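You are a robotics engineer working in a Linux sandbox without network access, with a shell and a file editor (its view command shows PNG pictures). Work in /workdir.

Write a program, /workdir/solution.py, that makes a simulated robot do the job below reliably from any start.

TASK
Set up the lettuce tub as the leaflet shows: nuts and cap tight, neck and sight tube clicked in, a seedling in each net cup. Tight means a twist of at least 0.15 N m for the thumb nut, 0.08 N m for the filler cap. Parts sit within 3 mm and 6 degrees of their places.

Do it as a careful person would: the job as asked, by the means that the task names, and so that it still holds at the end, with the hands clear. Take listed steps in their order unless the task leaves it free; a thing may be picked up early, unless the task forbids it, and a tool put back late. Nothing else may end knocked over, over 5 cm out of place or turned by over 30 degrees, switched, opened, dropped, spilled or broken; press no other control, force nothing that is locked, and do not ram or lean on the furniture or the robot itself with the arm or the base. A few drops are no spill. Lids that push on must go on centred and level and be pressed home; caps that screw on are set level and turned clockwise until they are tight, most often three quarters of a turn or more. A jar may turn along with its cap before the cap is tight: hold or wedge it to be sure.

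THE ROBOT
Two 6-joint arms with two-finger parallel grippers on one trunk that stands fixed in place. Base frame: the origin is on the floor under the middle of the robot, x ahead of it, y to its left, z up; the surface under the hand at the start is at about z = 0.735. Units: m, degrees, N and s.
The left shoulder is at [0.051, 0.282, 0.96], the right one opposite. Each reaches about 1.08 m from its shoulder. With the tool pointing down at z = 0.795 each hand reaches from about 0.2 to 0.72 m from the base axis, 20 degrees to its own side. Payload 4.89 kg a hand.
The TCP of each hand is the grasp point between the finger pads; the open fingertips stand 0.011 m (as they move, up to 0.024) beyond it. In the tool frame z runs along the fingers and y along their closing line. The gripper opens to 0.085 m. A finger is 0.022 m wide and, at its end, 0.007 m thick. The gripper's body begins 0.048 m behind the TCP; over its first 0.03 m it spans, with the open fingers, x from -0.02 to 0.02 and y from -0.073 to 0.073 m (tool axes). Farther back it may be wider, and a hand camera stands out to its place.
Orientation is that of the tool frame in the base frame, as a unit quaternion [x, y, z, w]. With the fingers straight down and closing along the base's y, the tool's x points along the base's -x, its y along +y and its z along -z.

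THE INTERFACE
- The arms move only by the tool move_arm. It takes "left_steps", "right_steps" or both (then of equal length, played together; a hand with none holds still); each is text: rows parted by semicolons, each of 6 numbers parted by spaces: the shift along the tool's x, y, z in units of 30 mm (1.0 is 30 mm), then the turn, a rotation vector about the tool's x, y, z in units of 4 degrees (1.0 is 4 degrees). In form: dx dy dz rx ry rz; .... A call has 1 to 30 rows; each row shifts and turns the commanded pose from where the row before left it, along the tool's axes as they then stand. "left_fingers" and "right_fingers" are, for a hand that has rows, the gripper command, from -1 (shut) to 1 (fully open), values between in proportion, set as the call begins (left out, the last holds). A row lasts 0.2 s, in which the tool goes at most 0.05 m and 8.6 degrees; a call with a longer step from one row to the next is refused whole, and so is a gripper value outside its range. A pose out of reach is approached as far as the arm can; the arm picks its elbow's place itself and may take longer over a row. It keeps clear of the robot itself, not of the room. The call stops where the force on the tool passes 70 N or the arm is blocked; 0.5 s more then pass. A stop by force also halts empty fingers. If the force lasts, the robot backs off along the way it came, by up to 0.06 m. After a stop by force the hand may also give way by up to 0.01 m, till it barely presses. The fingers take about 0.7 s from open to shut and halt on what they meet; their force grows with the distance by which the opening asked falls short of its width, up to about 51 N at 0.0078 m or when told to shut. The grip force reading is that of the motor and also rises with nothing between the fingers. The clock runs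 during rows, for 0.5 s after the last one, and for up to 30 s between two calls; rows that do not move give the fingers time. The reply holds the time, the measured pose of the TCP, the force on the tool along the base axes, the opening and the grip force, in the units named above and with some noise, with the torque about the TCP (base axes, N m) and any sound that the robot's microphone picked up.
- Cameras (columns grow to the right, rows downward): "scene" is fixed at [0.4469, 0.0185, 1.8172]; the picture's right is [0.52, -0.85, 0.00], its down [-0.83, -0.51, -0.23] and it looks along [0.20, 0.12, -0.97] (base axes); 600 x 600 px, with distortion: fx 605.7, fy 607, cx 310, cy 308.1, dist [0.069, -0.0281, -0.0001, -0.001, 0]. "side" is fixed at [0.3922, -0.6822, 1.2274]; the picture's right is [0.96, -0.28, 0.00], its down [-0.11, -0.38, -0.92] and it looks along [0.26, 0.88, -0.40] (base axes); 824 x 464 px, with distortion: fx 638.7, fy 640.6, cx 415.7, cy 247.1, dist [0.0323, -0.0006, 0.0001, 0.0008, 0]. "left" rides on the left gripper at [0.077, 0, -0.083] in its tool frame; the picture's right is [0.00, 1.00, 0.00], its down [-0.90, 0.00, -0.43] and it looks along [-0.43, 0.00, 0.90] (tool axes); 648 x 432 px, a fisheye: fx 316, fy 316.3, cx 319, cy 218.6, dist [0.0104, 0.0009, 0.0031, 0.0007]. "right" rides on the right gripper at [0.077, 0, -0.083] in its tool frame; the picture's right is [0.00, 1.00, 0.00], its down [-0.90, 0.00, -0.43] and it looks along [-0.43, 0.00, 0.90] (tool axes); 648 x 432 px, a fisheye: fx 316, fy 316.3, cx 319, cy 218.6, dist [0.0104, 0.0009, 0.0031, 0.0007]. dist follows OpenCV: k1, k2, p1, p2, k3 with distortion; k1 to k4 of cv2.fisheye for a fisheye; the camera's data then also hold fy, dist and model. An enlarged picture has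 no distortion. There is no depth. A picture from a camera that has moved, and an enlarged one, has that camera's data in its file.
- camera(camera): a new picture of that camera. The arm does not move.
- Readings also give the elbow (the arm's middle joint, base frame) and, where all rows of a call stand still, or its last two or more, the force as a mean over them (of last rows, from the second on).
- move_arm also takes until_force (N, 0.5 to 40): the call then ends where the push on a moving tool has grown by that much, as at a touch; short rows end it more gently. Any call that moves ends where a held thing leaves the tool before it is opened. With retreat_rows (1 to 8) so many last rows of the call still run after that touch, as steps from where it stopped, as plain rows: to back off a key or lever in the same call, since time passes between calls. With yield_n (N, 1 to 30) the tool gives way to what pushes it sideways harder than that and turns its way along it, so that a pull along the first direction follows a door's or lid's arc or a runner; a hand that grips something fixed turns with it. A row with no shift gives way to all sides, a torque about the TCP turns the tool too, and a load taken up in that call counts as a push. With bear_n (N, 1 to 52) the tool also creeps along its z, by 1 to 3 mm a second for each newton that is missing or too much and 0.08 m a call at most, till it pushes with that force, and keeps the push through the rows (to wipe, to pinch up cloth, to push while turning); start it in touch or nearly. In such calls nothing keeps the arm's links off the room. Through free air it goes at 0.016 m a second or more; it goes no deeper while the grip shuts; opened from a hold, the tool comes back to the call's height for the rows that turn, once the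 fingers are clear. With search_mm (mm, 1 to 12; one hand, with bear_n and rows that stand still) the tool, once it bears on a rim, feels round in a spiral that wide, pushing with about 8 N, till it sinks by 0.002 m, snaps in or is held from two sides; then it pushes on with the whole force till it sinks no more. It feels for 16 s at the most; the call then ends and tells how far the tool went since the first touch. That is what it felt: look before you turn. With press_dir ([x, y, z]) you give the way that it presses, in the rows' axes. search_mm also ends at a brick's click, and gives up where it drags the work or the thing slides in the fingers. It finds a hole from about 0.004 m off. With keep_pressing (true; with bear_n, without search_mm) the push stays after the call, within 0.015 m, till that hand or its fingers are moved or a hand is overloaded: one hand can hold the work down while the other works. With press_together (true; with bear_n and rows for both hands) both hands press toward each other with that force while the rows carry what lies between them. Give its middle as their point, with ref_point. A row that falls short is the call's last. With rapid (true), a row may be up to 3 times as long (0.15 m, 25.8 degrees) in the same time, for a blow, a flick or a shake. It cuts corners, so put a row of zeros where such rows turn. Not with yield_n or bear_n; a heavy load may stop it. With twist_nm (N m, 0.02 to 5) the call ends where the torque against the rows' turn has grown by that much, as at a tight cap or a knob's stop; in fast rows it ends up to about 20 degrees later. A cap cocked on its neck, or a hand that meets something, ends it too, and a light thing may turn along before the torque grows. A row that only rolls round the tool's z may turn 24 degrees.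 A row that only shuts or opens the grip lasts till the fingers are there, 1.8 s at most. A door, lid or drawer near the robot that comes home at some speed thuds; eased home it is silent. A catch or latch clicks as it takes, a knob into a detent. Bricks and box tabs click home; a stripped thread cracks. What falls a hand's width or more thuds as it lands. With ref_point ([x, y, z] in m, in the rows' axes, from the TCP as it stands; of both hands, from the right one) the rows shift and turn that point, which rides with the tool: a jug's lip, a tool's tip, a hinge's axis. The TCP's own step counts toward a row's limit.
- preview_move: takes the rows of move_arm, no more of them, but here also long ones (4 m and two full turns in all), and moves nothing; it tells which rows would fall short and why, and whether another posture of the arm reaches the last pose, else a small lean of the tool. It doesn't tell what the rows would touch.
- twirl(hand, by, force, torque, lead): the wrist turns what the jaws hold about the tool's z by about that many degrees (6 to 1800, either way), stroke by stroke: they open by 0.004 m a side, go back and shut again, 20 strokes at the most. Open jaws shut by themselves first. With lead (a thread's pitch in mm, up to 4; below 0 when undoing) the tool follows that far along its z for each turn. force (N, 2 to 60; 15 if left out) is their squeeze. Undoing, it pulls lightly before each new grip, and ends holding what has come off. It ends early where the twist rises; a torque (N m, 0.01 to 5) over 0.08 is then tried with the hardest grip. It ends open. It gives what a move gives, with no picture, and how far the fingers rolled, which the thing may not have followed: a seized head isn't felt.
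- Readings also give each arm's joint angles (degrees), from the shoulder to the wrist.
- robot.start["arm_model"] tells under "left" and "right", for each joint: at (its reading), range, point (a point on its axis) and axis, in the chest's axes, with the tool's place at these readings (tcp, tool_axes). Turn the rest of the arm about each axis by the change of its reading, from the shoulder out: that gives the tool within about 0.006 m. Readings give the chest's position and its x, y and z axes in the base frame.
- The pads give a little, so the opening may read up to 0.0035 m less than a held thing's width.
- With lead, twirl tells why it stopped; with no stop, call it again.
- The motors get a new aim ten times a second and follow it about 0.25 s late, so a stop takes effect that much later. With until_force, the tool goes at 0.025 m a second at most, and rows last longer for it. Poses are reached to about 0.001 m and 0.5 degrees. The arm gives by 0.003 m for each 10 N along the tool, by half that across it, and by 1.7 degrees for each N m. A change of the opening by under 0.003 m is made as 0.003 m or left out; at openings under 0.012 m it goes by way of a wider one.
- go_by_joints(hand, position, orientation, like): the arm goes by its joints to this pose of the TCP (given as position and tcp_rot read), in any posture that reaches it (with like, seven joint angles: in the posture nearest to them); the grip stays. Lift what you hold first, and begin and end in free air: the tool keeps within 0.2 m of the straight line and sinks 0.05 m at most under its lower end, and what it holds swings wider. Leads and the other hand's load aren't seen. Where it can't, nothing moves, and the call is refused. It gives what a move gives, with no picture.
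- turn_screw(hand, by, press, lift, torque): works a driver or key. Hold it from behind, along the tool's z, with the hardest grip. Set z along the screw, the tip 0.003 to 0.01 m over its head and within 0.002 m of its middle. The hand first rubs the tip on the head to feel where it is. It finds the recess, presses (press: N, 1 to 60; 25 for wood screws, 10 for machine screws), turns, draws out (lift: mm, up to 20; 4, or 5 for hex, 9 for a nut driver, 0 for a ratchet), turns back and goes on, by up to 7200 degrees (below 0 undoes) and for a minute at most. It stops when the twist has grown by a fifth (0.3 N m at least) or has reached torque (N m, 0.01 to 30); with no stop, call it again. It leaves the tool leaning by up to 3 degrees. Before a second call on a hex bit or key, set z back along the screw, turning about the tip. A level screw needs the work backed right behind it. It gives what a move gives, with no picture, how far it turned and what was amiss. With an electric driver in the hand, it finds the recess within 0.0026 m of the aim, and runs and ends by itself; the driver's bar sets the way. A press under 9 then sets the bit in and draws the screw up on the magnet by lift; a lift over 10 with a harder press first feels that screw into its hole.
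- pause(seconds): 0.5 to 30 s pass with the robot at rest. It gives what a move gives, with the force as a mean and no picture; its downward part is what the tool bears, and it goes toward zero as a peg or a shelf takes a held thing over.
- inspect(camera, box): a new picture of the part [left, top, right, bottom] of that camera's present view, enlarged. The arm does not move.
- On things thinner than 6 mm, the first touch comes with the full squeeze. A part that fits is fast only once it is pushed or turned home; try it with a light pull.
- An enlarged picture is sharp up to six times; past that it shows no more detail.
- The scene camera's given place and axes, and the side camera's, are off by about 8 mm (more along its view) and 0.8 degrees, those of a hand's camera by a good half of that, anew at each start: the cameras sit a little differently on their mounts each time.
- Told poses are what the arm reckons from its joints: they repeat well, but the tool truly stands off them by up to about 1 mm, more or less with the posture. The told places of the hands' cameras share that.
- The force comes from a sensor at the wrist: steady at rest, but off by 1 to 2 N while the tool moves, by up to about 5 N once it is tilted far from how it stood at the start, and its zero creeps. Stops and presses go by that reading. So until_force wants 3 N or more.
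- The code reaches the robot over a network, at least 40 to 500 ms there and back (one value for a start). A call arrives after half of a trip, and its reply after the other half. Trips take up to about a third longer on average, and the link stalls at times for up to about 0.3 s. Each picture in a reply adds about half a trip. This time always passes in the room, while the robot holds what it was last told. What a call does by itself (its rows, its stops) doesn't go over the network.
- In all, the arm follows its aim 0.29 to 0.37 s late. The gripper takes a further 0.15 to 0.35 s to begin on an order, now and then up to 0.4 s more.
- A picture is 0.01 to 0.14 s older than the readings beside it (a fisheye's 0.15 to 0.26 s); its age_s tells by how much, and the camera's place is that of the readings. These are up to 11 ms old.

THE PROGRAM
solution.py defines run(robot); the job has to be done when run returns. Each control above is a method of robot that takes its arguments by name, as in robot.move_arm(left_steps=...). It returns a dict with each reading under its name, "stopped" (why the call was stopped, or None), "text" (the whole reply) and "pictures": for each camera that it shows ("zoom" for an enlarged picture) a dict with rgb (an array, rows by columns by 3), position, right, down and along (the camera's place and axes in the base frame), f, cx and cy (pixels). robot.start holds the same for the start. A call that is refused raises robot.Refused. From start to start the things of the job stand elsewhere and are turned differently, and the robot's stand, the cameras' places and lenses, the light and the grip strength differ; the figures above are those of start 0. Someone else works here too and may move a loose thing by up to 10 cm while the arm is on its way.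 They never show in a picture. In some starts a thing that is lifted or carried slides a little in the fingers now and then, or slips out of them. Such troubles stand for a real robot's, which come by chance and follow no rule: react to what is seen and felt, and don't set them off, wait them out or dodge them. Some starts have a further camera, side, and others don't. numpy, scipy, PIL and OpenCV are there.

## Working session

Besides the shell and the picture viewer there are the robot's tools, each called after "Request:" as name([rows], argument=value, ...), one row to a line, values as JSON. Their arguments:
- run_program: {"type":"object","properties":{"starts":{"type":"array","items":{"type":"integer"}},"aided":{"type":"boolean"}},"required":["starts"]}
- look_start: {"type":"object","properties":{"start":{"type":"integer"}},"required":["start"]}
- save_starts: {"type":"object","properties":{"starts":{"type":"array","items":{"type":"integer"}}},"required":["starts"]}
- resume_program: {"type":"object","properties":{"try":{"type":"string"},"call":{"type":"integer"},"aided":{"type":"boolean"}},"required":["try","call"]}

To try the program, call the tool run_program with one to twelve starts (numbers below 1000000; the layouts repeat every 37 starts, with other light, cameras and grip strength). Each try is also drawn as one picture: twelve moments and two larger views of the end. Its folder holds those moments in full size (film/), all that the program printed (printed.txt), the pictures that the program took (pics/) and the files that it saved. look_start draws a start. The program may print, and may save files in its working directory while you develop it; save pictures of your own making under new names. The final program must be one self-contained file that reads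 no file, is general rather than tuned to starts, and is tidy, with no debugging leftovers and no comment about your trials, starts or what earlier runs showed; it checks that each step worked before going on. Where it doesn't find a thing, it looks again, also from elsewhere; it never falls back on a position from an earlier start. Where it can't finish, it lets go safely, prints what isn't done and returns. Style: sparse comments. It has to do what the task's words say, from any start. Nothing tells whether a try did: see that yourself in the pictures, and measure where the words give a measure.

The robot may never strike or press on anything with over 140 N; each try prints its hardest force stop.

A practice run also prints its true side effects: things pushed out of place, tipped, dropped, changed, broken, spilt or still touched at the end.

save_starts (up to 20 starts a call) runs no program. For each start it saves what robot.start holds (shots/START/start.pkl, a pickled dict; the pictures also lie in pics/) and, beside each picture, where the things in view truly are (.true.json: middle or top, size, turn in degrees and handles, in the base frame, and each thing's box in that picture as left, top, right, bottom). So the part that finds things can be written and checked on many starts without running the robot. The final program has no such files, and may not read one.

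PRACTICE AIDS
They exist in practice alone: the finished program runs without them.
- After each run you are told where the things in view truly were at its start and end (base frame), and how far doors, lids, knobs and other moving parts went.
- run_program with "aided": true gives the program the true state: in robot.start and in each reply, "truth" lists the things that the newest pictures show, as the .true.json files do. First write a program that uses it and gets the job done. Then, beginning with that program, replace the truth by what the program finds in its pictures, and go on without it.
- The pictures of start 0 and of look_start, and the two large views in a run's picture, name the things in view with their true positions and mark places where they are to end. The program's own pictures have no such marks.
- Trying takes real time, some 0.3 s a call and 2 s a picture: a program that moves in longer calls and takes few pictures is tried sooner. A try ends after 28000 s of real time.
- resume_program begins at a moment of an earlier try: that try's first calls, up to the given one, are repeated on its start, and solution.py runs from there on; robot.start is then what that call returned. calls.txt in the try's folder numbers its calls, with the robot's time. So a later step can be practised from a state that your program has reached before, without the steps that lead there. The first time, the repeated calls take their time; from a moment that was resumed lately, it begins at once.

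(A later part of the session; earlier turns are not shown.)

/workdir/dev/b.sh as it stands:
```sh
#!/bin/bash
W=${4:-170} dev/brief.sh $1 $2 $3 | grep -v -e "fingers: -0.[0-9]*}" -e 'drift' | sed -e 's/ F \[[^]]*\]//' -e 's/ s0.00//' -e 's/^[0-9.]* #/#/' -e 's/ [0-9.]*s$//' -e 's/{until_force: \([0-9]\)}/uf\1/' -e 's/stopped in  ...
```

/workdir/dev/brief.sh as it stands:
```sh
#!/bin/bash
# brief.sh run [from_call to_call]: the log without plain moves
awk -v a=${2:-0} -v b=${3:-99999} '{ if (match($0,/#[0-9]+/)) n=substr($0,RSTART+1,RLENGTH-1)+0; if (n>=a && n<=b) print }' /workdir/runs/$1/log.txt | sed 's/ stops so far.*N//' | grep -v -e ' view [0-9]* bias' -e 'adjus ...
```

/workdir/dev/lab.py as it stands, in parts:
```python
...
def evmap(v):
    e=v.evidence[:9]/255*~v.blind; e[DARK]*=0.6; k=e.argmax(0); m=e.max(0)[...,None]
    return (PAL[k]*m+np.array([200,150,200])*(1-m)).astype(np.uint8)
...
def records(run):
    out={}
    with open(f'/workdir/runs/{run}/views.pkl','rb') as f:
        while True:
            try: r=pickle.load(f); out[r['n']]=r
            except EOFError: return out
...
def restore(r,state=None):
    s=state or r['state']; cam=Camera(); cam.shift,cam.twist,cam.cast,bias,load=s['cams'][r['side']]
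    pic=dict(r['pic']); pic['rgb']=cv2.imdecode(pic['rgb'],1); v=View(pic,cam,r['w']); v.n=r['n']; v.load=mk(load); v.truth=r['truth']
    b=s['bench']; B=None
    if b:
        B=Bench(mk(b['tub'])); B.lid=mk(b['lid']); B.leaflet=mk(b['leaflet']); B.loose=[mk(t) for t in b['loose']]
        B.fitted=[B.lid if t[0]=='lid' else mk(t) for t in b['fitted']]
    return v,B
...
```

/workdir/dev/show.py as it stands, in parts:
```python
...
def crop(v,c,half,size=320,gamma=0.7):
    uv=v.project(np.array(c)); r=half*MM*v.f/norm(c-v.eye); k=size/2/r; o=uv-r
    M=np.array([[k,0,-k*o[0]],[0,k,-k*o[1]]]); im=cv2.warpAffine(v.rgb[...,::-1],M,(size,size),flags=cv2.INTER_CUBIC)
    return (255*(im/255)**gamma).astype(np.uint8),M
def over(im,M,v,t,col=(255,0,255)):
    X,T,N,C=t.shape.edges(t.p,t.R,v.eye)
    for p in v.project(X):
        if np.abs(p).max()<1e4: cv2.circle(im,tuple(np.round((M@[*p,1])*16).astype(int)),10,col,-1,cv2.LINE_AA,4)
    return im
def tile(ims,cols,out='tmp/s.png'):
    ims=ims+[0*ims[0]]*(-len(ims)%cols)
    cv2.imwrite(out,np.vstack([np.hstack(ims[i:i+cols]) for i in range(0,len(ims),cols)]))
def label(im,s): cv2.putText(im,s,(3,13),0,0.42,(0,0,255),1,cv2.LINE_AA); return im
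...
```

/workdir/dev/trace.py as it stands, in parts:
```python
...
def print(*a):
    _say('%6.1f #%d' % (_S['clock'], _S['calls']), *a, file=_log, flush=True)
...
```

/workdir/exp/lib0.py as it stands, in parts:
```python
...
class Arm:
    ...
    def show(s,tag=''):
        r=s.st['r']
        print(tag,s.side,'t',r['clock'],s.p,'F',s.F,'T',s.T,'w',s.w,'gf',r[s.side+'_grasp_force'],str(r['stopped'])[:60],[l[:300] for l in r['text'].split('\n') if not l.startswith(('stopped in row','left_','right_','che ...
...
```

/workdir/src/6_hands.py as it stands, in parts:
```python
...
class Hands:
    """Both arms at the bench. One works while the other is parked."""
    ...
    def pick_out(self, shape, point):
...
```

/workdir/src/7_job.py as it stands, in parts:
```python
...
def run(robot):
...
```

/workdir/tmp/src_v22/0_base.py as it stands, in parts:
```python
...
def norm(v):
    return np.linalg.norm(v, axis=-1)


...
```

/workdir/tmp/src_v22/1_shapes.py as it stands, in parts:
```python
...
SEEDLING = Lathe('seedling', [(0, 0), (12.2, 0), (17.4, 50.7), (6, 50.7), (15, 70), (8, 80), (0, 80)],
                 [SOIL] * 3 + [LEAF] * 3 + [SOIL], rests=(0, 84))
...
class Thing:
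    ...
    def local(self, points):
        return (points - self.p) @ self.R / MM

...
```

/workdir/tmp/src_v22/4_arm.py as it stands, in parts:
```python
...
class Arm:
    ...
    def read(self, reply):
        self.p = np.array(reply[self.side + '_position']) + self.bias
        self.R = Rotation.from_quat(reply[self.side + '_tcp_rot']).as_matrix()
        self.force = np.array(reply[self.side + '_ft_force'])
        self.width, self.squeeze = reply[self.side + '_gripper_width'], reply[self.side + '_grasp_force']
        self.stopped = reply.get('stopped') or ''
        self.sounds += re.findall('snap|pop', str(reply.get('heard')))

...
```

```bash
cd /workdir && cat dev/t_pick.py; for s in 51 40 53; do echo == $s; grep -e 'examine seedling.* t[1-9][0-9]* .*->' -e DROPPED.seed runs/023_start$s/log.txt | cut -c1-150 | head -16; done
```

```text
# replays every examine of a seedling; argv: weight of SOIL outside, runs
exec(open('dev/lab.py').read())
import re
W=float(sys.argv[1])
def likeness(shape, p, R, views):
    total = 0
    for view in views:
        points, colour = shape.spots(p, R, view.eye)
        index = view.index(view.project(points))
        evidence = np.where(view.hidden[index], UNSURE, view.evidence[(colour, *index)] / 255)
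        total = total + evidence[:, :48].mean(1) - (np.where(colour[:, 48:] == SOIL, W, 0.7) * evidence[:, 48:]).mean(1)
    return total / len(views)
for run in sys.argv[2:]:
    R=records(run); out=[]; k=0
    for l in open(f'runs/{run}/log.txt'):
        m=re.search(r'examine seedling.*\[(\d+), (\d+)\]$',l)
        if not m: continue
        k+=1
        if k>12: break
        n1,n2=int(m[1]),int(m[2]); r=R[n2]; V=[restore(R[n1],r['state'])[0]]; v,B=restore(r); V.append(v)
        H=Hands.__new__(Hands); H.bench,H.views=B,V
        t=H.pick_out(SEEDLING,r['centre'])
        T={tuple(x['centre']):x for n in (n1,n2) for x in R[n]['truth'] if 'seedl' in x['name']}.values()
        def near(t): return min(T,key=lambda x:norm(np.array(x['centre'])-t.at(0,0,42)),default=None)
        def d(t): return norm((np.array(near(t)['centre'])-t.at(0,0,42))[:2])/MM if T else 99
        false=['%.2f/t%.0f/d%.0f'%(x.score,x.tilt,d(x)) for x in B.all(SEEDLING) if d(x)>15 and max(w.shows(x) for w in (w.screen([]) or w for w in V))>0.7]
        out.append(('%d None'%n2 if not t else '%d s%.2f d%.1f t%.0f/%.0f'%(n2,t.score,d(t),t.tilt,near(t)['tilt']))+(' F'+','.join(false) if false else ''))
    print(run,' | '.join(out),flush=True)
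== 51
1236.0 #585 DROPPED seedling 6 16 [171.7 -32.5  74.6]
1408.0 #669 examine seedling@[119.5 -56.2 -55.2] t89 s0.83 -> seedling@[137.4  -7.5 -51.1] t92 s0.60 [153, 154]
1427.3 #680 examine seedling@[176.6 194.7 -65.8] t86 s0.65 -> seedling@[156.5 174.8 -48.2] t90 s0.56 [159, 160]
1473.2 #697 examine seedling@[-205.5  -20.2  -66.9] t84 s1.00 -> None [162, 163]
1538.8 #729 examine seedling@[157.4 175.7 -50.6] t93 s0.80 -> None [170, 171]
1548.9 #735 examine seedling@[129.   -2.2 -54. ] t89 s0.76 -> seedling@[138.4  -5.7 -53.7] t89 s0.73 [173, 174]
1567.2 #746 examine seedling@[168.5 183.1 -62.6] t77 s0.80 -> seedling@[155.  177.6 -45.4] t95 s0.69 [179, 180]
1614.2 #764 examine seedling@[-205.5  -20.2  -66.9] t84 s1.00 -> None [182, 183]
1624.3 #770 examine seedling@[160.6 171.8 -50.5] t94 s0.78 -> seedling@[159.7 180.  -58.4] t77 s0.58 [185, 186]
1680.1 #792 examine seedling@[157.7 174.2 -51.3] t92 s0.62 -> seedling@[155.2 177.  -45.9] t95 s0.73 [190, 191]
1736.8 #815 examine seedling@[158.3 174.1 -52.2] t93 s0.62 -> seedling@[154.9 177.7 -44. ] t98 s0.78 [195, 196]
1793.7 #838 examine seedling@[157.6 178.1 -46.6] t101 s0.78 -> seedling@[155.2 177.3 -45.2] t96 s0.73 [200, 201]
1848.2 #860 examine seedling@[157.7 177.8 -46.3] t100 s0.78 -> seedling@[155.4 177.3 -45.4] t96 s0.73 [205, 206]
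1902.5 #882 examine seedling@[157.9 179.2 -46.3] t101 s0.76 -> seedling@[154.8 177.7 -45.5] t96 s0.75 [210, 211]
1957.4 #904 examine seedling@[157.8 179.2 -45.5] t101 s0.77 -> seedling@[154.7 178.1 -46. ] t96 s0.76 [215, 216]
2013.5 #927 examine seedling@[158.8 179.  -46.6] t101 s0.77 -> seedling@[154.4 178.5 -46.9] t94 s0.71 [220, 221]
== 40
1724.5 #1021 DROPPED seedling 13 21 [ 85.2 -14.1  75. ]
2005.6 #1207 examine seedling@[23.6 44.9 16.5] t82 s0.71 -> seedling@[19.9 44.5 17.8] t82 s0.65 [413, 414]
2089.3 #1255 examine seedling@[126.4 -94.3 -49. ] t97 s0.82 -> seedling@[ 102.3 -115.   -58.3] t79 s0.60 [422, 423]
2095.2 #1259 examine seedling@[  97.7 -142.2  -61.6] t79 s0.71 -> seedling@[  93.8 -142.2  -58.2] t81 s0.64 [424, 425]
2101.0 #1263 examine seedling@[  97.5 -118.1  -55.4] t88 s0.71 -> seedling@[  95.  -110.8  -55. ] t86 s0.71 [426, 427]
2123.7 #1280 examine seedling@[  91.5 -141.7  -60.5] t80 s0.75 -> seedling@[  93.2 -138.8  -48. ] t96 s0.75 [435, 436]
2134.9 #1284 examine seedling@[  99.1 -112.4  -58.2] t83 s0.80 -> seedling@[  96.5 -116.2  -52.4] t91 s0.74 [437, 438]
2140.7 #1288 examine seedling@[  92.3 -140.8  -57. ] t85 s0.81 -> seedling@[  93.5 -142.3  -58.2] t81 s0.64 [439, 440]
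2155.3 #1299 examine seedling@[112.3 -19.6 -65.3] t73 s0.72 -> None [445, 446]
2163.7 #1305 examine seedling@[169.3 -37.6 -48.3] t99 s0.79 -> seedling@[169.3 -31.3 -26. ] t116 s0.76 [448, 449]
2194.1 #1324 examine seedling@[  93.  -115.2  -60.2] t81 s0.62 -> seedling@[  96.4 -114.6  -56.1] t85 s0.71 [457, 458]
2199.9 #1328 examine seedling@[  99.1 -113.   -57.2] t83 s0.68 -> seedling@[  99.1 -113.   -57.2] t83 s0.68 [459, 460]
2219.6 #1343 examine seedling@[172.4 -39.6 -50.1] t95 s0.79 -> seedling@[169.1 -31.8 -28. ] t114 s0.78 [466, 467]
2244.4 #1358 examine seedling@[168.2 -34.8 -59.9] t81 s0.71 -> seedling@[172.4 -38.4 -50. ] t93 s0.65 [473, 474]
2269.1 #1373 examine seedling@[176.9 -37.1 -69.2] t81 s0.80 -> None [480, 481]
2305.8 #1397 examine seedling@[ 89.2 -75.8 -59.6] t82 s0.67 -> None [490, 491]
== 53
1110.4 #598 DROPPED seedling 10 16 [71.7 43.2 74.8]
1303.5 #714 DROPPED seedling 9 17 [-139.2  -46.5   84.9]
1322.6 #730 examine seedling@[-156.8  -55.8  -67.8] t83 s0.85 -> seedling@[-156.4  -55.7  -62.8] t89 s0.83 [173, 174]
1353.5 #750 examine seedling@[-156.5  -56.1  -66.4] t85 s0.77 -> seedling@[-156.5  -56.1  -66.4] t85 s0.77 [180, 181]
1440.5 #807 examine seedling@[-156.5  -56.1  -66.3] t85 s0.75 -> seedling@[-156.5  -56.1  -66.3] t85 s0.75 [205, 206]
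```

```bash
cd /workdir && cat > dev/t_lie.py <<'E'
# every examine near a truly lying seedling: overlay of the estimate.  t_lie.py RUN n n ... (n = second view)
exec(open('dev/show.py').read().split("if __name__")[0])
ims=[]
for a in sys.argv[1:]:
    if '_start' in a: run=a; R=records(a); continue
    n=int(a); r=R[n]; V=[restore(R[n-1],r['state'])[0]]; v,B=restore(r); V.append(v)
    H=Hands.__new__(Hands); H.bench,H.views=B,V
    T=[t for t in r['truth'] if 'seedling' in t['name'] and t.get('tilt',0)>20]
    tr=min(T,key=lambda t:norm(np.array(t['centre'])-r['centre'])); c=np.array(tr['centre'])
    t=H.pick_out(SEEDLING,r['centre'])
    print(run,n,'true',B.tub.local(c).round(),tr['tilt'],'est',t and (B.tub.local(t.middle).round(),round(t.tilt),round(t.score,2)))
    for w in V:
        im,M=crop(w,c,75,300,0.8); ims.append(label(im,run[9:]+':'+a))
        if t: over(im,M,w,t)
    ims.append(cv2.warpAffine(evmap(v),M,(300,300)))
tile(ims,6)
E
python3 dev/t_lie.py 023_start42 163 178 023_start49 171 177 023_start38 161
```

```text
023_start42 163 true [121. -69. -54.] 84 est (array([130., -71., -50.]), 79, np.float64(0.6))
023_start42 178 true [116. -68. -54.] 84 est (array([129., -71., -52.]), 95, np.float64(0.72))
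023_start49 171 true [219.  23. -59.] 82 est (array([221.,  23., -59.]), 100, np.float64(0.84))
023_start49 177 true [-34.  56.  30.] 71 est (array([-35.,  57.,  30.]), 71, np.float64(0.57))
023_start38 161 true [224.  81. -66.] 84 est (array([223.,  82., -63.]), 85, np.float64(0.77))
```

View /workdir/tmp/s.png

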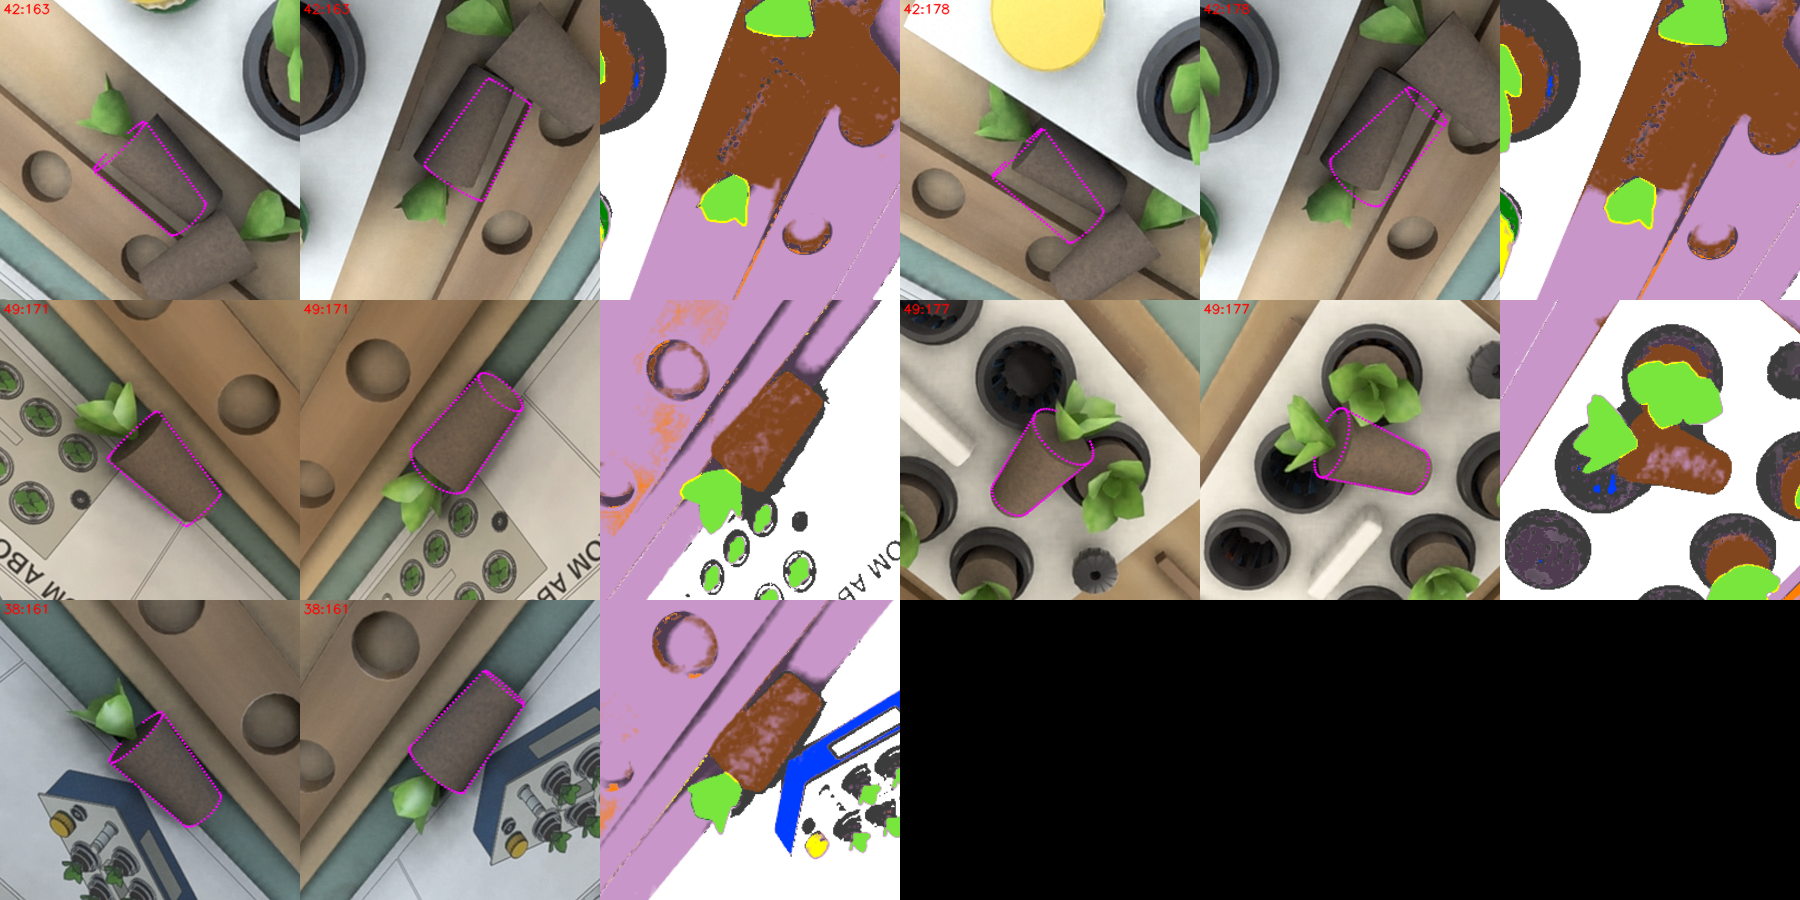

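```bash
cd /workdir && dev/b.sh 023_start51 185 215 150 | head -50; echo; dev/b.sh 023_start51 586 700 150 | grep -v -e 'move . [0-9]* {fingers: 1.0}' | head -70; grep -n "HEARD 'pop\|HEARD.*pop" runs/023_start51/log.txt | cut -c1-220
```

```text
#195 move r 26 [ 171.7 -174.1 34.8] w31.3 g1.7 the held thing left the tool; the commanded 
#195 Trying again: the hand did not arrive (the held thing left the tool; the commanded pose is now the measured 
#197 load seedling@[ 174.2 -168.9 17.7] t1 s0.66 [-2.4 0.7 2.48] [-0.01 -0.57 0.1 ] shows 0.94 view 49
#200 move r 1 {fingers: 0.12} [ 171.1 -173.6 -6.6] w47.6 g0.0 
#207 examine tube@[ 236.5 -240.4 -62.8] t90 s0.84 -> tube@[ 236.5 -240.4 -62.8] t90 s0.84 [51, 52]
#207 plan tube@[ 236.5 -240.4 -62.8] t90 s0.84 0 -> None
#207 plan tube@[ 236.5 -240.4 -62.8] t90 s0.84 1 -> right lean -55 width 18 open 31 lack 0.0 cost 8.1 tube@[-205. -60. -79.] t0
#211 examine seedling@[ 172. -171.7 -70. ] t0 s0.81 -> seedling@[ 172. -171.7 -70. ] t0 s0.81 [53, 54]
#211 plan seedling@[ 172. -171.7 -70. ] t0 s0.81 0 -> right lean -10 width 34 open 48 lack 0.0 cost 3.0 seedling@[-205. -60. -79.] t0
#212 move r 4 {fingers: 0.12} [ 170.7 -174.1 49.4] w47.3 g0.0 
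#213 confirm seedling@[ 172.3 -171.2 -70. ] t0 s0.75 [ 0.33 0.51 -0. ] shows 0.92

#586 Trying again: the hand did not arrive (dropped: the held thing left the tool).
#588 load seedling@[169.3 -29.3 84.6] t5 s-0.03 [0.72 0.07 0.47] [-0.15 5.06 -0.01] shows 0.98 view 130
#589 move l 1 {fingers: 0.12} [167.1 -27. 152.2] w47.3 g0.1 
#593 inplace seedling@[ 43.5 90. -21. ] t0 [ 0.02 -0.09 -0. ] False view 132
#595 inplace seedling@[ 43.6 90. -21. ] t0 [ 0.09 -0.13 -0. ] False view 133
#597 inplace seedling@[ 43.3 90.2 -21. ] t0 [-0.14 0.1 0. ] False view 134
#602 examine seedling@[ 171. -103.6 -70. ] t0 s0.86 -> seedling@[ 171.2 -103. -70. ] t0 s0.77 [135, 136]
#602 plan seedling@[ 171.2 -103. -70. ] t0 s0.77 0 -> right lean -20 width 34 open 48 lack 0.0 cost 3.7 seedling@[ 43.5 90.1 -21. ] t0 0.
#603 move r 7 {fingers: 0.12} [ 165.3 -106.4 52.4] w47.3 g0.0 
#604 confirm seedling@[ 171.4 -103. -70. ] t0 s0.73 [ 0.2 -0.07 -0. ] shows 1.00
#611 load seedling@[46.1 91.4 28. ] t3 s0.71 [-4.15 -0.2 4.65] [-0.06 3.56 0.12] shows 0.79 view 138
#611 track [-1.23 0.64 -0. ] yaw 0.61 view 138
#616 move r 1 {fingers: 0.12} [36.4 86.8 45.9] w47.6 g0.1 
#618 inplace seedling@[ 42.1 89.6 -21. ] t0 s0.76 [-1.41 -0.51 0. ] True view 139
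#622 examine seedling@[-206.5 -61. -79. ] t0 s0.80 -> seedling@[-205.4 -61.7 -79. ] t0 s0.77 [140, 141]
#622 plan seedling@[-205.4 -61.7 -79. ] t0 s0.77 0 -> left lean 0 width 34 open 48 lack 0.0 cost 2.2 seedling@[ 44.1 28.1 -21. ] t0
#624 move l 11 {fingers: 0.12} [-205.4 -61.6 40.3] w47.3 g0.1 
#625 confirm seedling@[-205.4 -61.3 -79. ] t0 s0.77 [ 0. 0.41 -0. ] shows 1.00
#633 load seedling@[45.4 26.8 26.6] t1 s0.88 [-2.52 0.65 2.99] [-0.25 0.8 -0.19] shows 0.98 view 143
#633 track [ 0.91 -1.22 -0. ] yaw 0.61 view 143
#637 move l 1 {fingers: 0.12} [45.2 27. 43.2] w47.3 g0.2 
#639 inplace seedling@[ 45.5 29.7 -21. ] t0 s0.78 [1.39 1.55 0. ] True view 144
#643 examine seedling@[169.7 106.8 -70. ] t0 s0.79 -> seedling@[168.3 108.2 -70. ] t0 s0.82 [145, 146]
#643 plan seedling@[168.3 108.2 -70. ] t0 s0.82 0 -> left lean 10 width 34 open 48 lack 0.0 cost 4.4 seedling@[ 44.8 -33.9 -21. ] t0
#644 move l 17 {fingers: 0.12} [165.3 107.6 48.8] w47.3 g0.1 
#645 confirm seedling@[167.4 107.1 -70. ] t0 s0.79 [-0.98 -1.1 -0. ] shows 1.00
#653 load seedling@[ 45.1 -35.6 25.7] t1 s0.81 [-2.97 0.41 3.84] [ 0.34 0.64 -0.03] shows 0.94 view 148
#653 track [ 0.42 -0.31 -0. ] yaw 0.61 view 148
#657 move l 1 {fingers: 0.12} [ 45.1 -36.9 43.7] w47.6 g0.0 
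#659 inplace seedling@[ 44.9 -33.2 -21. ] t0 s0.70 [ 0.13 0.71 -0. ] True view 149
#663 examine seedling@[125.6 44.1 -70. ] t0 s0.64 -> None [150, 151]
#669 examine seedling@[119.5 -56.2 -55.2] t89 s0.83 -> seedling@[137.4 -7.5 -51.1] t92 s0.60 [153, 154]
#669 plan seedling@[137.4 -7.5 -51.1] t92 s0.60 0 -> None
#669 plan seedling@[137.4 -7.5 -51.1] t92 s0.60 1 -> None
#669 plan seedling@[137.4 -7.5 -51.1] t92 s0.60 2 -> None
#669 plan seedling@[137.4 -7.5 -51.1] t92 s0.60 0 -> None
#669 plan seedling@[137.4 -7.5 -51.1] t92 s0.60 1 -> None
#669 plan seedling@[137.4 -7.5 -51.1] t92 s0.60 2 -> None
#669 Trying again: no grip fits the seedling where it lies.
#672 inplace seedling@[-51.3 89.7 -21. ] t0 s0.19 [-2.82 0.63 -0. ] False view 156
#674 inplace seedling@[-48.4 89.1 -21. ] t0 [ 0.14 -0.07 -0. ] False view 157
#676 inplace seedling@[-48.6 89.2 -21. ] t0 [-0.13 0.04 0. ] False view 158
#680 examine seedling@[176.6 194.7 -65.8] t86 s0.65 -> seedling@[156.5 174.8 -48.2] t90 s0.56 [159, 160]
#680 plan seedling@[156.5 174.8 -48.2] t90 s0.56 0 -> left lean -110 width 34 open 48 lack 0.0 cost 5.5 seedling@[-205.5 -20.2 -66.9] t84
#681 move l 6 {fingers: 0.12} [198.8 171.9 21.8] w47.3 g0.1 
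#682 confirm seedling@[155. 177.7 -44.1] t93 s0.67 [-1.76 0.54 2.11] shows 1.00
#692 move l 1 {fingers: 0.12} [-204.7 -61.9 -49.2] w47.3 g0.1 
#697 examine seedling@[-205.5 -20.2 -66.9] t84 s1.00 -> None [162, 163]
580:        #426 move r 8 {'bear_n': 8, 'search_mm': 4} [ 51.9 -97.6  46.2] F [-2.  1.  8.] w34.8 g34.4  the right tool went since the first touch: [-0.0036, 0.001, 0.0005] HEARD 'pop'
```

```bash
cd /workdir && python3 dev/t_lie.py 023_start51 154 160 180 191 023_start53 174 && python3 dev/t_why.py 023_start49 177 2>&1 | cut -c1-200 ; python3 dev/t_lie.py 023_start51 154 160 180 191 023_start53 174 >/dev/null; grep -A14 'DROPPED net cup' runs/023_start40/log.txt | cut -c1-150
```

```text
023_start51 154 true [132. -46. -58.] 84 est (array([133., -46., -53.]), 89, np.float64(0.74))
023_start51 160 true [196. 171. -46.] 91 est (array([200., 174., -54.]), 86, np.float64(0.57))
023_start51 180 true [196. 171. -46.] 92 est (array([194., 175., -46.]), 81, np.float64(0.55))
023_start51 191 true [196. 171. -46.] 92 est (array([195., 172., -50.]), 96, np.float64(0.72))
023_start53 174 true [-180.  -24.  -64.] 84 est (array([-180.,  -23.,  -62.]), 89, np.float64(0.83))
023_start49 [300.36  65.45  53.52] [('ling', [-33.0, 57.0, 31.0])]
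    -0.25 left 10 34 0.0 15 61 0.189 [-41.0, 87.0, 28.0] 0.0
    -0.25 left 10 34 0.0 30 62 0.182 [-39.0, 82.0, 28.0] 0.0
    -0.25 left 10 34 0.0 15 61 0.189 [-39.0, 84.0, 28.0] 0.0
    -0.25 left 10 34 0.0 30 62 0.182 [-37.0, 79.0, 29.0] 0.0
    -0.25 left 10 34 0.0 45 63 0.175 [-39.0, 77.0, 24.0] 0.0
    -0.25 left 10 34 0.0 315 63 0.211 [-32.0, 77.0, 49.0] 0.0
 828.2 #460 DROPPED net cup 16 25 [-3.5 -6.1 76.6]
        #461 move l 1 {'fingers': 0.06} [ -3.2  -5.9 114. ] F [ 2.  1. -1.] w45.0 g0.0 
 829.5 #461 Trying again: the hand did not arrive (dropped: the held thing left the tool).
        #462 move l 9  [ -3.7  -5.5 163.4] F [ 1.  2. -1.] w45.0 g0.2 
        #463 move l 1 {'fingers': 0.46} [ -3.6  -5.5 163.3] F [ 1.  2. -0.] w62.0 g0.1 
        #464 move l 5  [ -4.4  -6.3 223.3] F [ 2.  2. -1.] w62.0 g0.0 
        #465 move l 3 {'fingers': 1.0} [ -4.5  -6.4 276.3] F [ 2.  2. -1.] w85.3 g0.0 
        #466 view 108 bias [-0.07  0.74 -0.11] [0.11 0.   0.08]
        #467 view 109 bias [-0.08  0.64 -0.22] [0.1  0.01 0.08]
 836.4 #467 inplace cup@[-41.   90.2 -28.4] t0 s0.33 [ 3.08  2.68 -0.  ] False view 109
        #468 move l 6 {'fingers': 1.0} [-44.5  87.7 164.8] F [ 1.  2. -1.] w85.3 g0.1 
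        #469 view 110 bias [-0.46 -0.02 -0.18] [-0.03  0.08  0.08]
 839.3 #469 inplace cup@[-42.5  84.  -28.4] t0 s0.34 [ 1.46 -3.4   0.  ] False view 110
        #470 move l 12 {'fingers': 1.0} [-43.9  87.6 164.7] F [ 2.  2. -1.] w85.3 g0.0 
        #471 view 111 bias [-0.28  0.5  -0.12] [ 0.01 -0.03  0.08]
```

View /workdir/tmp/s.png

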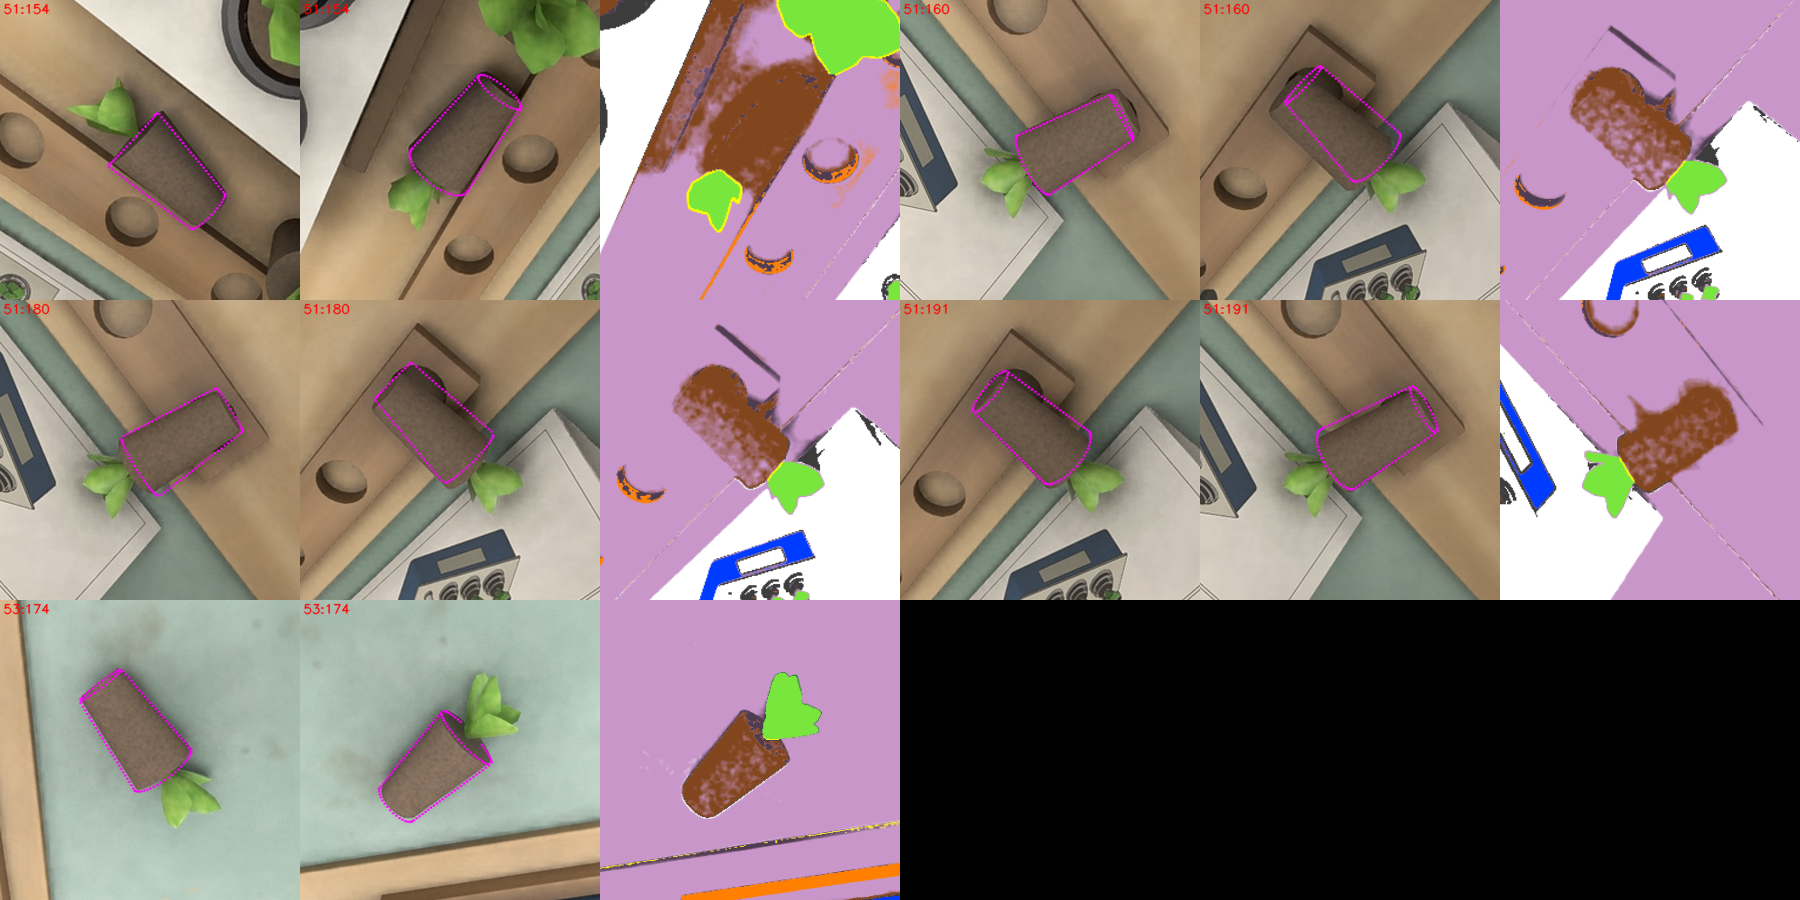

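```bash
cd /workdir && awk '/#681 /,/#698 /' runs/023_start51/log.txt | cut -c1-170; echo; awk '/#419 /,/#434 /' runs/023_start51/log.txt | cut -c1-250; tail -32 runs/023_start51/log.txt | cut -c1-170; awk '/#731 /,/#738 /' runs/023_start53/log.txt | cut -c1-170
```

```text
        #681 move l 6 {'fingers': 0.12} [198.8 171.9  21.8] F [-0.  1. -1.] w47.3 g0.1 
        #682 view 161 bias [-0.8  -0.17  0.1 ] [-0.02  0.01  0.02]
1437.9 #682 confirm seedling@[155.  177.7 -44.1] t93 s0.67 [-1.76  0.54  2.11] shows 1.00
        #683 move l 3  [198.2 171.1  22.1] F [ 1.  1. -1.] w47.3 g0.2 
        adjusted [ 0.39 -0.43  0.1 ] [ 0.08 -0.04  0.3 ]
        #684 move l 16 {'until_force': 5} [198.  171.8 -30.9] F [ 1.  1. -1.] w47.3 g0.0 
        adjusted [0.19 0.27 0.39] [ 0.08 -0.04  0.3 ]
        #685 move l 1 {'fingers': -0.16} [198.  171.8 -30.8] F [ 1.  1. -1.] w35.2 g0.1 
        #686 move l 1 {'fingers': -0.27} [198.  172.  -32.4] F [ 1.  1. -1.] w31.3 g0.1 stopped in row 1 (left hand): the held thing left the tool; the commanded p
        #687 move l 1 {'fingers': -0.27} [198.1 172.  -32.1] F [ 0.  0. -1.] w31.3 g0.1 stopped in row 1 (left hand): the held thing left the tool; the commanded p
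        #688 move l 4  [197.8 172.1  -6.9] F [ 0.  0. -2.] w31.3 g0.0 
        #689 move l 30  [-204.8  -61.9  -16.7] F [ 1.  0. -1.] w31.3 g0.0 
        #690 move l 1  [-204.8  -61.9  -16.7] F [ 1.  0. -1.] w31.3 g0.1 
        #691 move l 14 {'until_force': 3} [-204.7  -61.9  -49.3] F [ 1.  1. -1.] w31.3 g0.1 
        #692 move l 1 {'fingers': 0.12} [-204.7  -61.9  -49.2] F [ 1.  1. -1.] w47.3 g0.1 
        #693 move l 4  [-204.9  -61.8   11. ] F [ 1.  0. -2.] w47.3 g0.1 
        #694 move l 4 {'fingers': 1.0} [-204.8  -59.9   87.5] F [ 1.  0. -1.] w85.2 g0.0 
        #695 view 162 bias [-0.85 -0.06 -0.3 ] [ 0.02 -0.12  0.02]
        #696 move l 9 {'fingers': 1.0} [-205.2  -59.7   86.9] F [ 1.  1. -1.] w85.2 g0.1 
        #697 view 163 bias [-0.71 -0.34 -0.37] [0.07 0.06 0.16]
1473.2 #697 examine seedling@[-205.5  -20.2  -66.9] t84 s1.00 -> None [162, 163]
        #698 move l 6 {'fingers': 1.0} [-204.3  -60.4  207.4] F [ 1.  0. -1.] w85.2 g0.2 

        #419 view 93 bias [-0.1   0.42  0.2 ] [0.08 0.02 0.07]
 878.8 #419 load cap@[  53.3 -100.7   37.2] t0 s0.90 [ 0.45 -0.29 -0.58] [-0.03  0.53 -0.07] shows 0.92 view 93
 878.8 #419 align lid 1.22 lid@[2.1 0.2 5.6] t0 s0.00
 878.8 #419 track [ 0.08 -0.34 -0.  ] yaw 0.76 view 93
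        #420 move r 3  [ 56.1 -98.5  62.8] F [-0.  1. -0.] w34.8 g33.9 
        #421 move r 3  [ 56.  -98.5  62.9] F [-0.  1. -0.] w34.8 g34.4 
        adjusted [ 0.22  0.51 -0.3 ] [-0.13  0.1  -0.15]
        #422 move r 5 {'until_force': 4} [ 55.9 -99.5  54.1] F [-0.  1.  1.] w34.8 g34.0 
        #423 move r 3  [ 55.2 -98.4  52.5] F [-0.  0. -0.] w34.8 g33.6 
        #424 move r 3  [ 56.  -98.9  53.7] F [-0.  1. -0.] w34.8 g33.6 
        adjusted [0.22 0.11 0.57] [-0.14  0.21 -0.15]
        #425 move r 12 {'until_force': 4} [ 55.5 -98.8  48.6] F [-2.  1. -2.] w34.8 g34.1 stopped in row 8 (right hand): the force on the tool changed by as much as 
        #426 move r 8 {'bear_n': 8, 'search_mm': 4} [ 51.9 -97.6  46.2] F [-2.  1.  8.] w34.8 g34.4  the right tool went since the first touch: [-0.0036, 0.001, 0.0005] HEARD 'pop'
        #427 move r 1 {'fingers': 0.12} [ 51.9 -97.5  46.4] F [-0.  1. -0.] w47.6 g0.0 
        #428 move r 4  [ 51.5 -98.3 101.1] F [ 0.  1. -0.] w47.6 g0.0 
        #429 move r 6 {'fingers': 1.0} [  94.1 -184.   102.8] F [-0.  1.  0.] w85.2 g0.1 
        #430 view 94 bias [-0.25  0.86  0.34] [0.01 0.01 0.61]
        #431 move r 9 {'fingers': 1.0} [  94.6 -183.5  102.7] F [-0.  1. -1.] w85.2 g0.1 
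        #432 view 95 bias [-0.15  0.81  0.66] [-0.05  0.08  0.14]
 917.8 #432 examine cup@[  94.2 -183.1  -70. ] t0 s0.86 -> cup@[  94.2 -183.1  -70. ] t0 s0.86 [94, 95]
 917.8 #432 plan cup@[  94.2 -183.1  -70. ] t0 s0.86 0 -> right lean -20 width 49 open 62 lack 0.0 cost 3.4 cup@[ 46.9  88.8 -28.4] t0 s0.00 0.6s
        #433 move r 4 {'fingers': 0.46} [  92.2 -189.5   46.8] F [-0.  0. -1.] w62.4 g0.0 
        #434 view 96 bias [-0.14  1.01  0.4 ] [0.09 0.11 0.15]
        #1736 view 546 bias [-0.76 -0.51  0.13] [ 0.01 -0.01 -0.03]
3652.1 #1736 examine seedling@[123.4 -26.4 -54.9] t89 s0.53 -> seedling@[141.4  -5.9 -54.9] t88 s0.55 [545, 546]
3652.1 #1736 plan seedling@[141.4  -5.9 -54.9] t88 s0.55 0 -> None 0.2s
3652.1 #1736 plan seedling@[141.4  -5.9 -54.9] t88 s0.55 1 -> None 0.2s
3652.1 #1736 plan seedling@[141.4  -5.9 -54.9] t88 s0.55 2 -> None 0.2s
3652.1 #1736 plan seedling@[141.4  -5.9 -54.9] t88 s0.55 0 -> None 0.2s
3652.1 #1736 plan seedling@[141.4  -5.9 -54.9] t88 s0.55 1 -> None 0.2s
3652.1 #1736 plan seedling@[141.4  -5.9 -54.9] t88 s0.55 2 -> None 0.2s
3652.1 #1736 Trying again: no grip fits the seedling where it lies.
3652.1 #1736 FAILED seedling the seedling could not be fitted
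        #1737 move l 6 {'fingers': 1.0} [ -1.3   1.9 206.3] F [ 2. -0. -2.] w84.8 g0.2 
        #1738 view 547 bias [-0.81 -0.42 -0.4 ] [0.03 0.07 0.13]
        #1739 view 548 bias [-0.82 -0.43 -0.5 ] [0.02 0.08 0.14]
3656.6 #1739 inplace seedling@[ 40.7  88.3 -21. ] t0 s0.84 [-2.82 -1.75 -0.  ] True view 548
        #1740 view 549 bias [-0.82 -0.43 -0.5 ] [0.02 0.08 0.14]
3656.6 #1740 inplace seedling@[ 44.1  27.8 -21. ] t0 s0.87 [-0.05 -0.36 -0.  ] True view 549
        #1741 view 550 bias [-0.82 -0.43 -0.5 ] [0.02 0.08 0.14]
3656.6 #1741 inplace seedling@[ 41.5 -33.2 -21. ] t0 s0.86 [-3.25  0.75  0.  ] True view 550
        #1742 view 551 bias [-0.82 -0.43 -0.5 ] [0.02 0.08 0.14]
3656.6 #1742 inplace seedling@[-47.8  88.  -21. ] t0 s0.89 [ 0.74 -1.11 -0.  ] True view 551
        #1743 move l 8 {'fingers': -1.0} [ 50.9 -97.9  77. ] F [ 2.  0. -1.] w0.0 g33.7 
        #1744 move l 12 {'until_force': 4} [ 51.3 -98.1  58. ] F [ 2.  0. -0.] w0.0 g34.2 stopped in row 8 (left hand): the force on the tool changed by as much as w
        #1745 move l 8 {'bear_n': 50} [ 51.9 -98.   55.6] F [-4.  4. 50.] w0.0 g34.2 
        #1746 move l 3  [ 52.7 -98.   56.2] F [ 6. -0. 13.] w0.0 g33.6 
        #1747 move l 7 {'fingers': -1.0} [-53.7 -98.7 106. ] F [ 2.  0. -2.] w0.0 g33.5 
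        #1748 move l 3  [-52.7 -98.7 112.8] F [ 2.  0. -2.] w0.0 g33.7 
        #1749 move l 12 {'until_force': 4} [-52.5 -99.1  86.1] F [3. 0. 0.] w0.0 g34.1 
        #1750 move l 8 {'bear_n': 50} [-52.2 -99.4  85.7] F [-8.  6. 50.] w0.0 g34.0 
        #1751 move l 3  [-52.  -99.5  86.7] F [ 2.  1. -2.] w0.0 g33.4 
3680.8 #1751 Stopped: the neck or the sight tube has popped out. Not fitted: seedling, seedling.
        #1752 move l 15 {'fingers': 1.0} [-396.7  322.4  265.3] F [ 3.  0. -2.] w85.2 g0.0 
3684.9 #1752 end: real 4692 s, cpu 324 s
        #731 move r 14 {'fingers': 1.0} [-288.6 -681.1  263.8] F [ 0.  0. -0.] w85.2 g0.1 
        #732 move l 10 {'fingers': 0.12} [-190.8   -9.2    7.6] F [ 3. -0. -1.] w47.2 g0.2 
        #733 view 175 bias [-0.6   0.72 -0.36] [-0.06  0.04 -0.15]
1329.8 #733 confirm seedling@[-156.4  -55.3  -66.5] t85 s0.53 [-0.52 -0.14 -0.68] shows 1.00
        #734 move l 6  [-185.6   -8.2    7.3] F [ 0. -0. -0.] w47.2 g0.1 
        #735 move l 3  [-186.7   -7.3    7.4] F [ 1. -0.  0.] w47.2 g0.1 
        #736 move l 3  [-186.5   -8.5    8.5] F [ 0. -0.  0.] w47.2 g0.0 
        adjusted [-0.15 -0.72  0.9 ] [ 0.12 -0.02 -0.43]
        #737 move l 17 {'until_force': 5} [-185.7   -8.3  -46.9] F [ 0. -1.  1.] w47.2 g0.0 stopped in row 16 (left hand): the force on the tool changed by as much as 
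1338.4 #737 Trying again: the fingers met something at the seedling.
        #738 move l 1 {'fingers': 0.12} [-185.7   -8.2  -46.9] F [ 0. -0.  1.] w47.2 g0.1 
```

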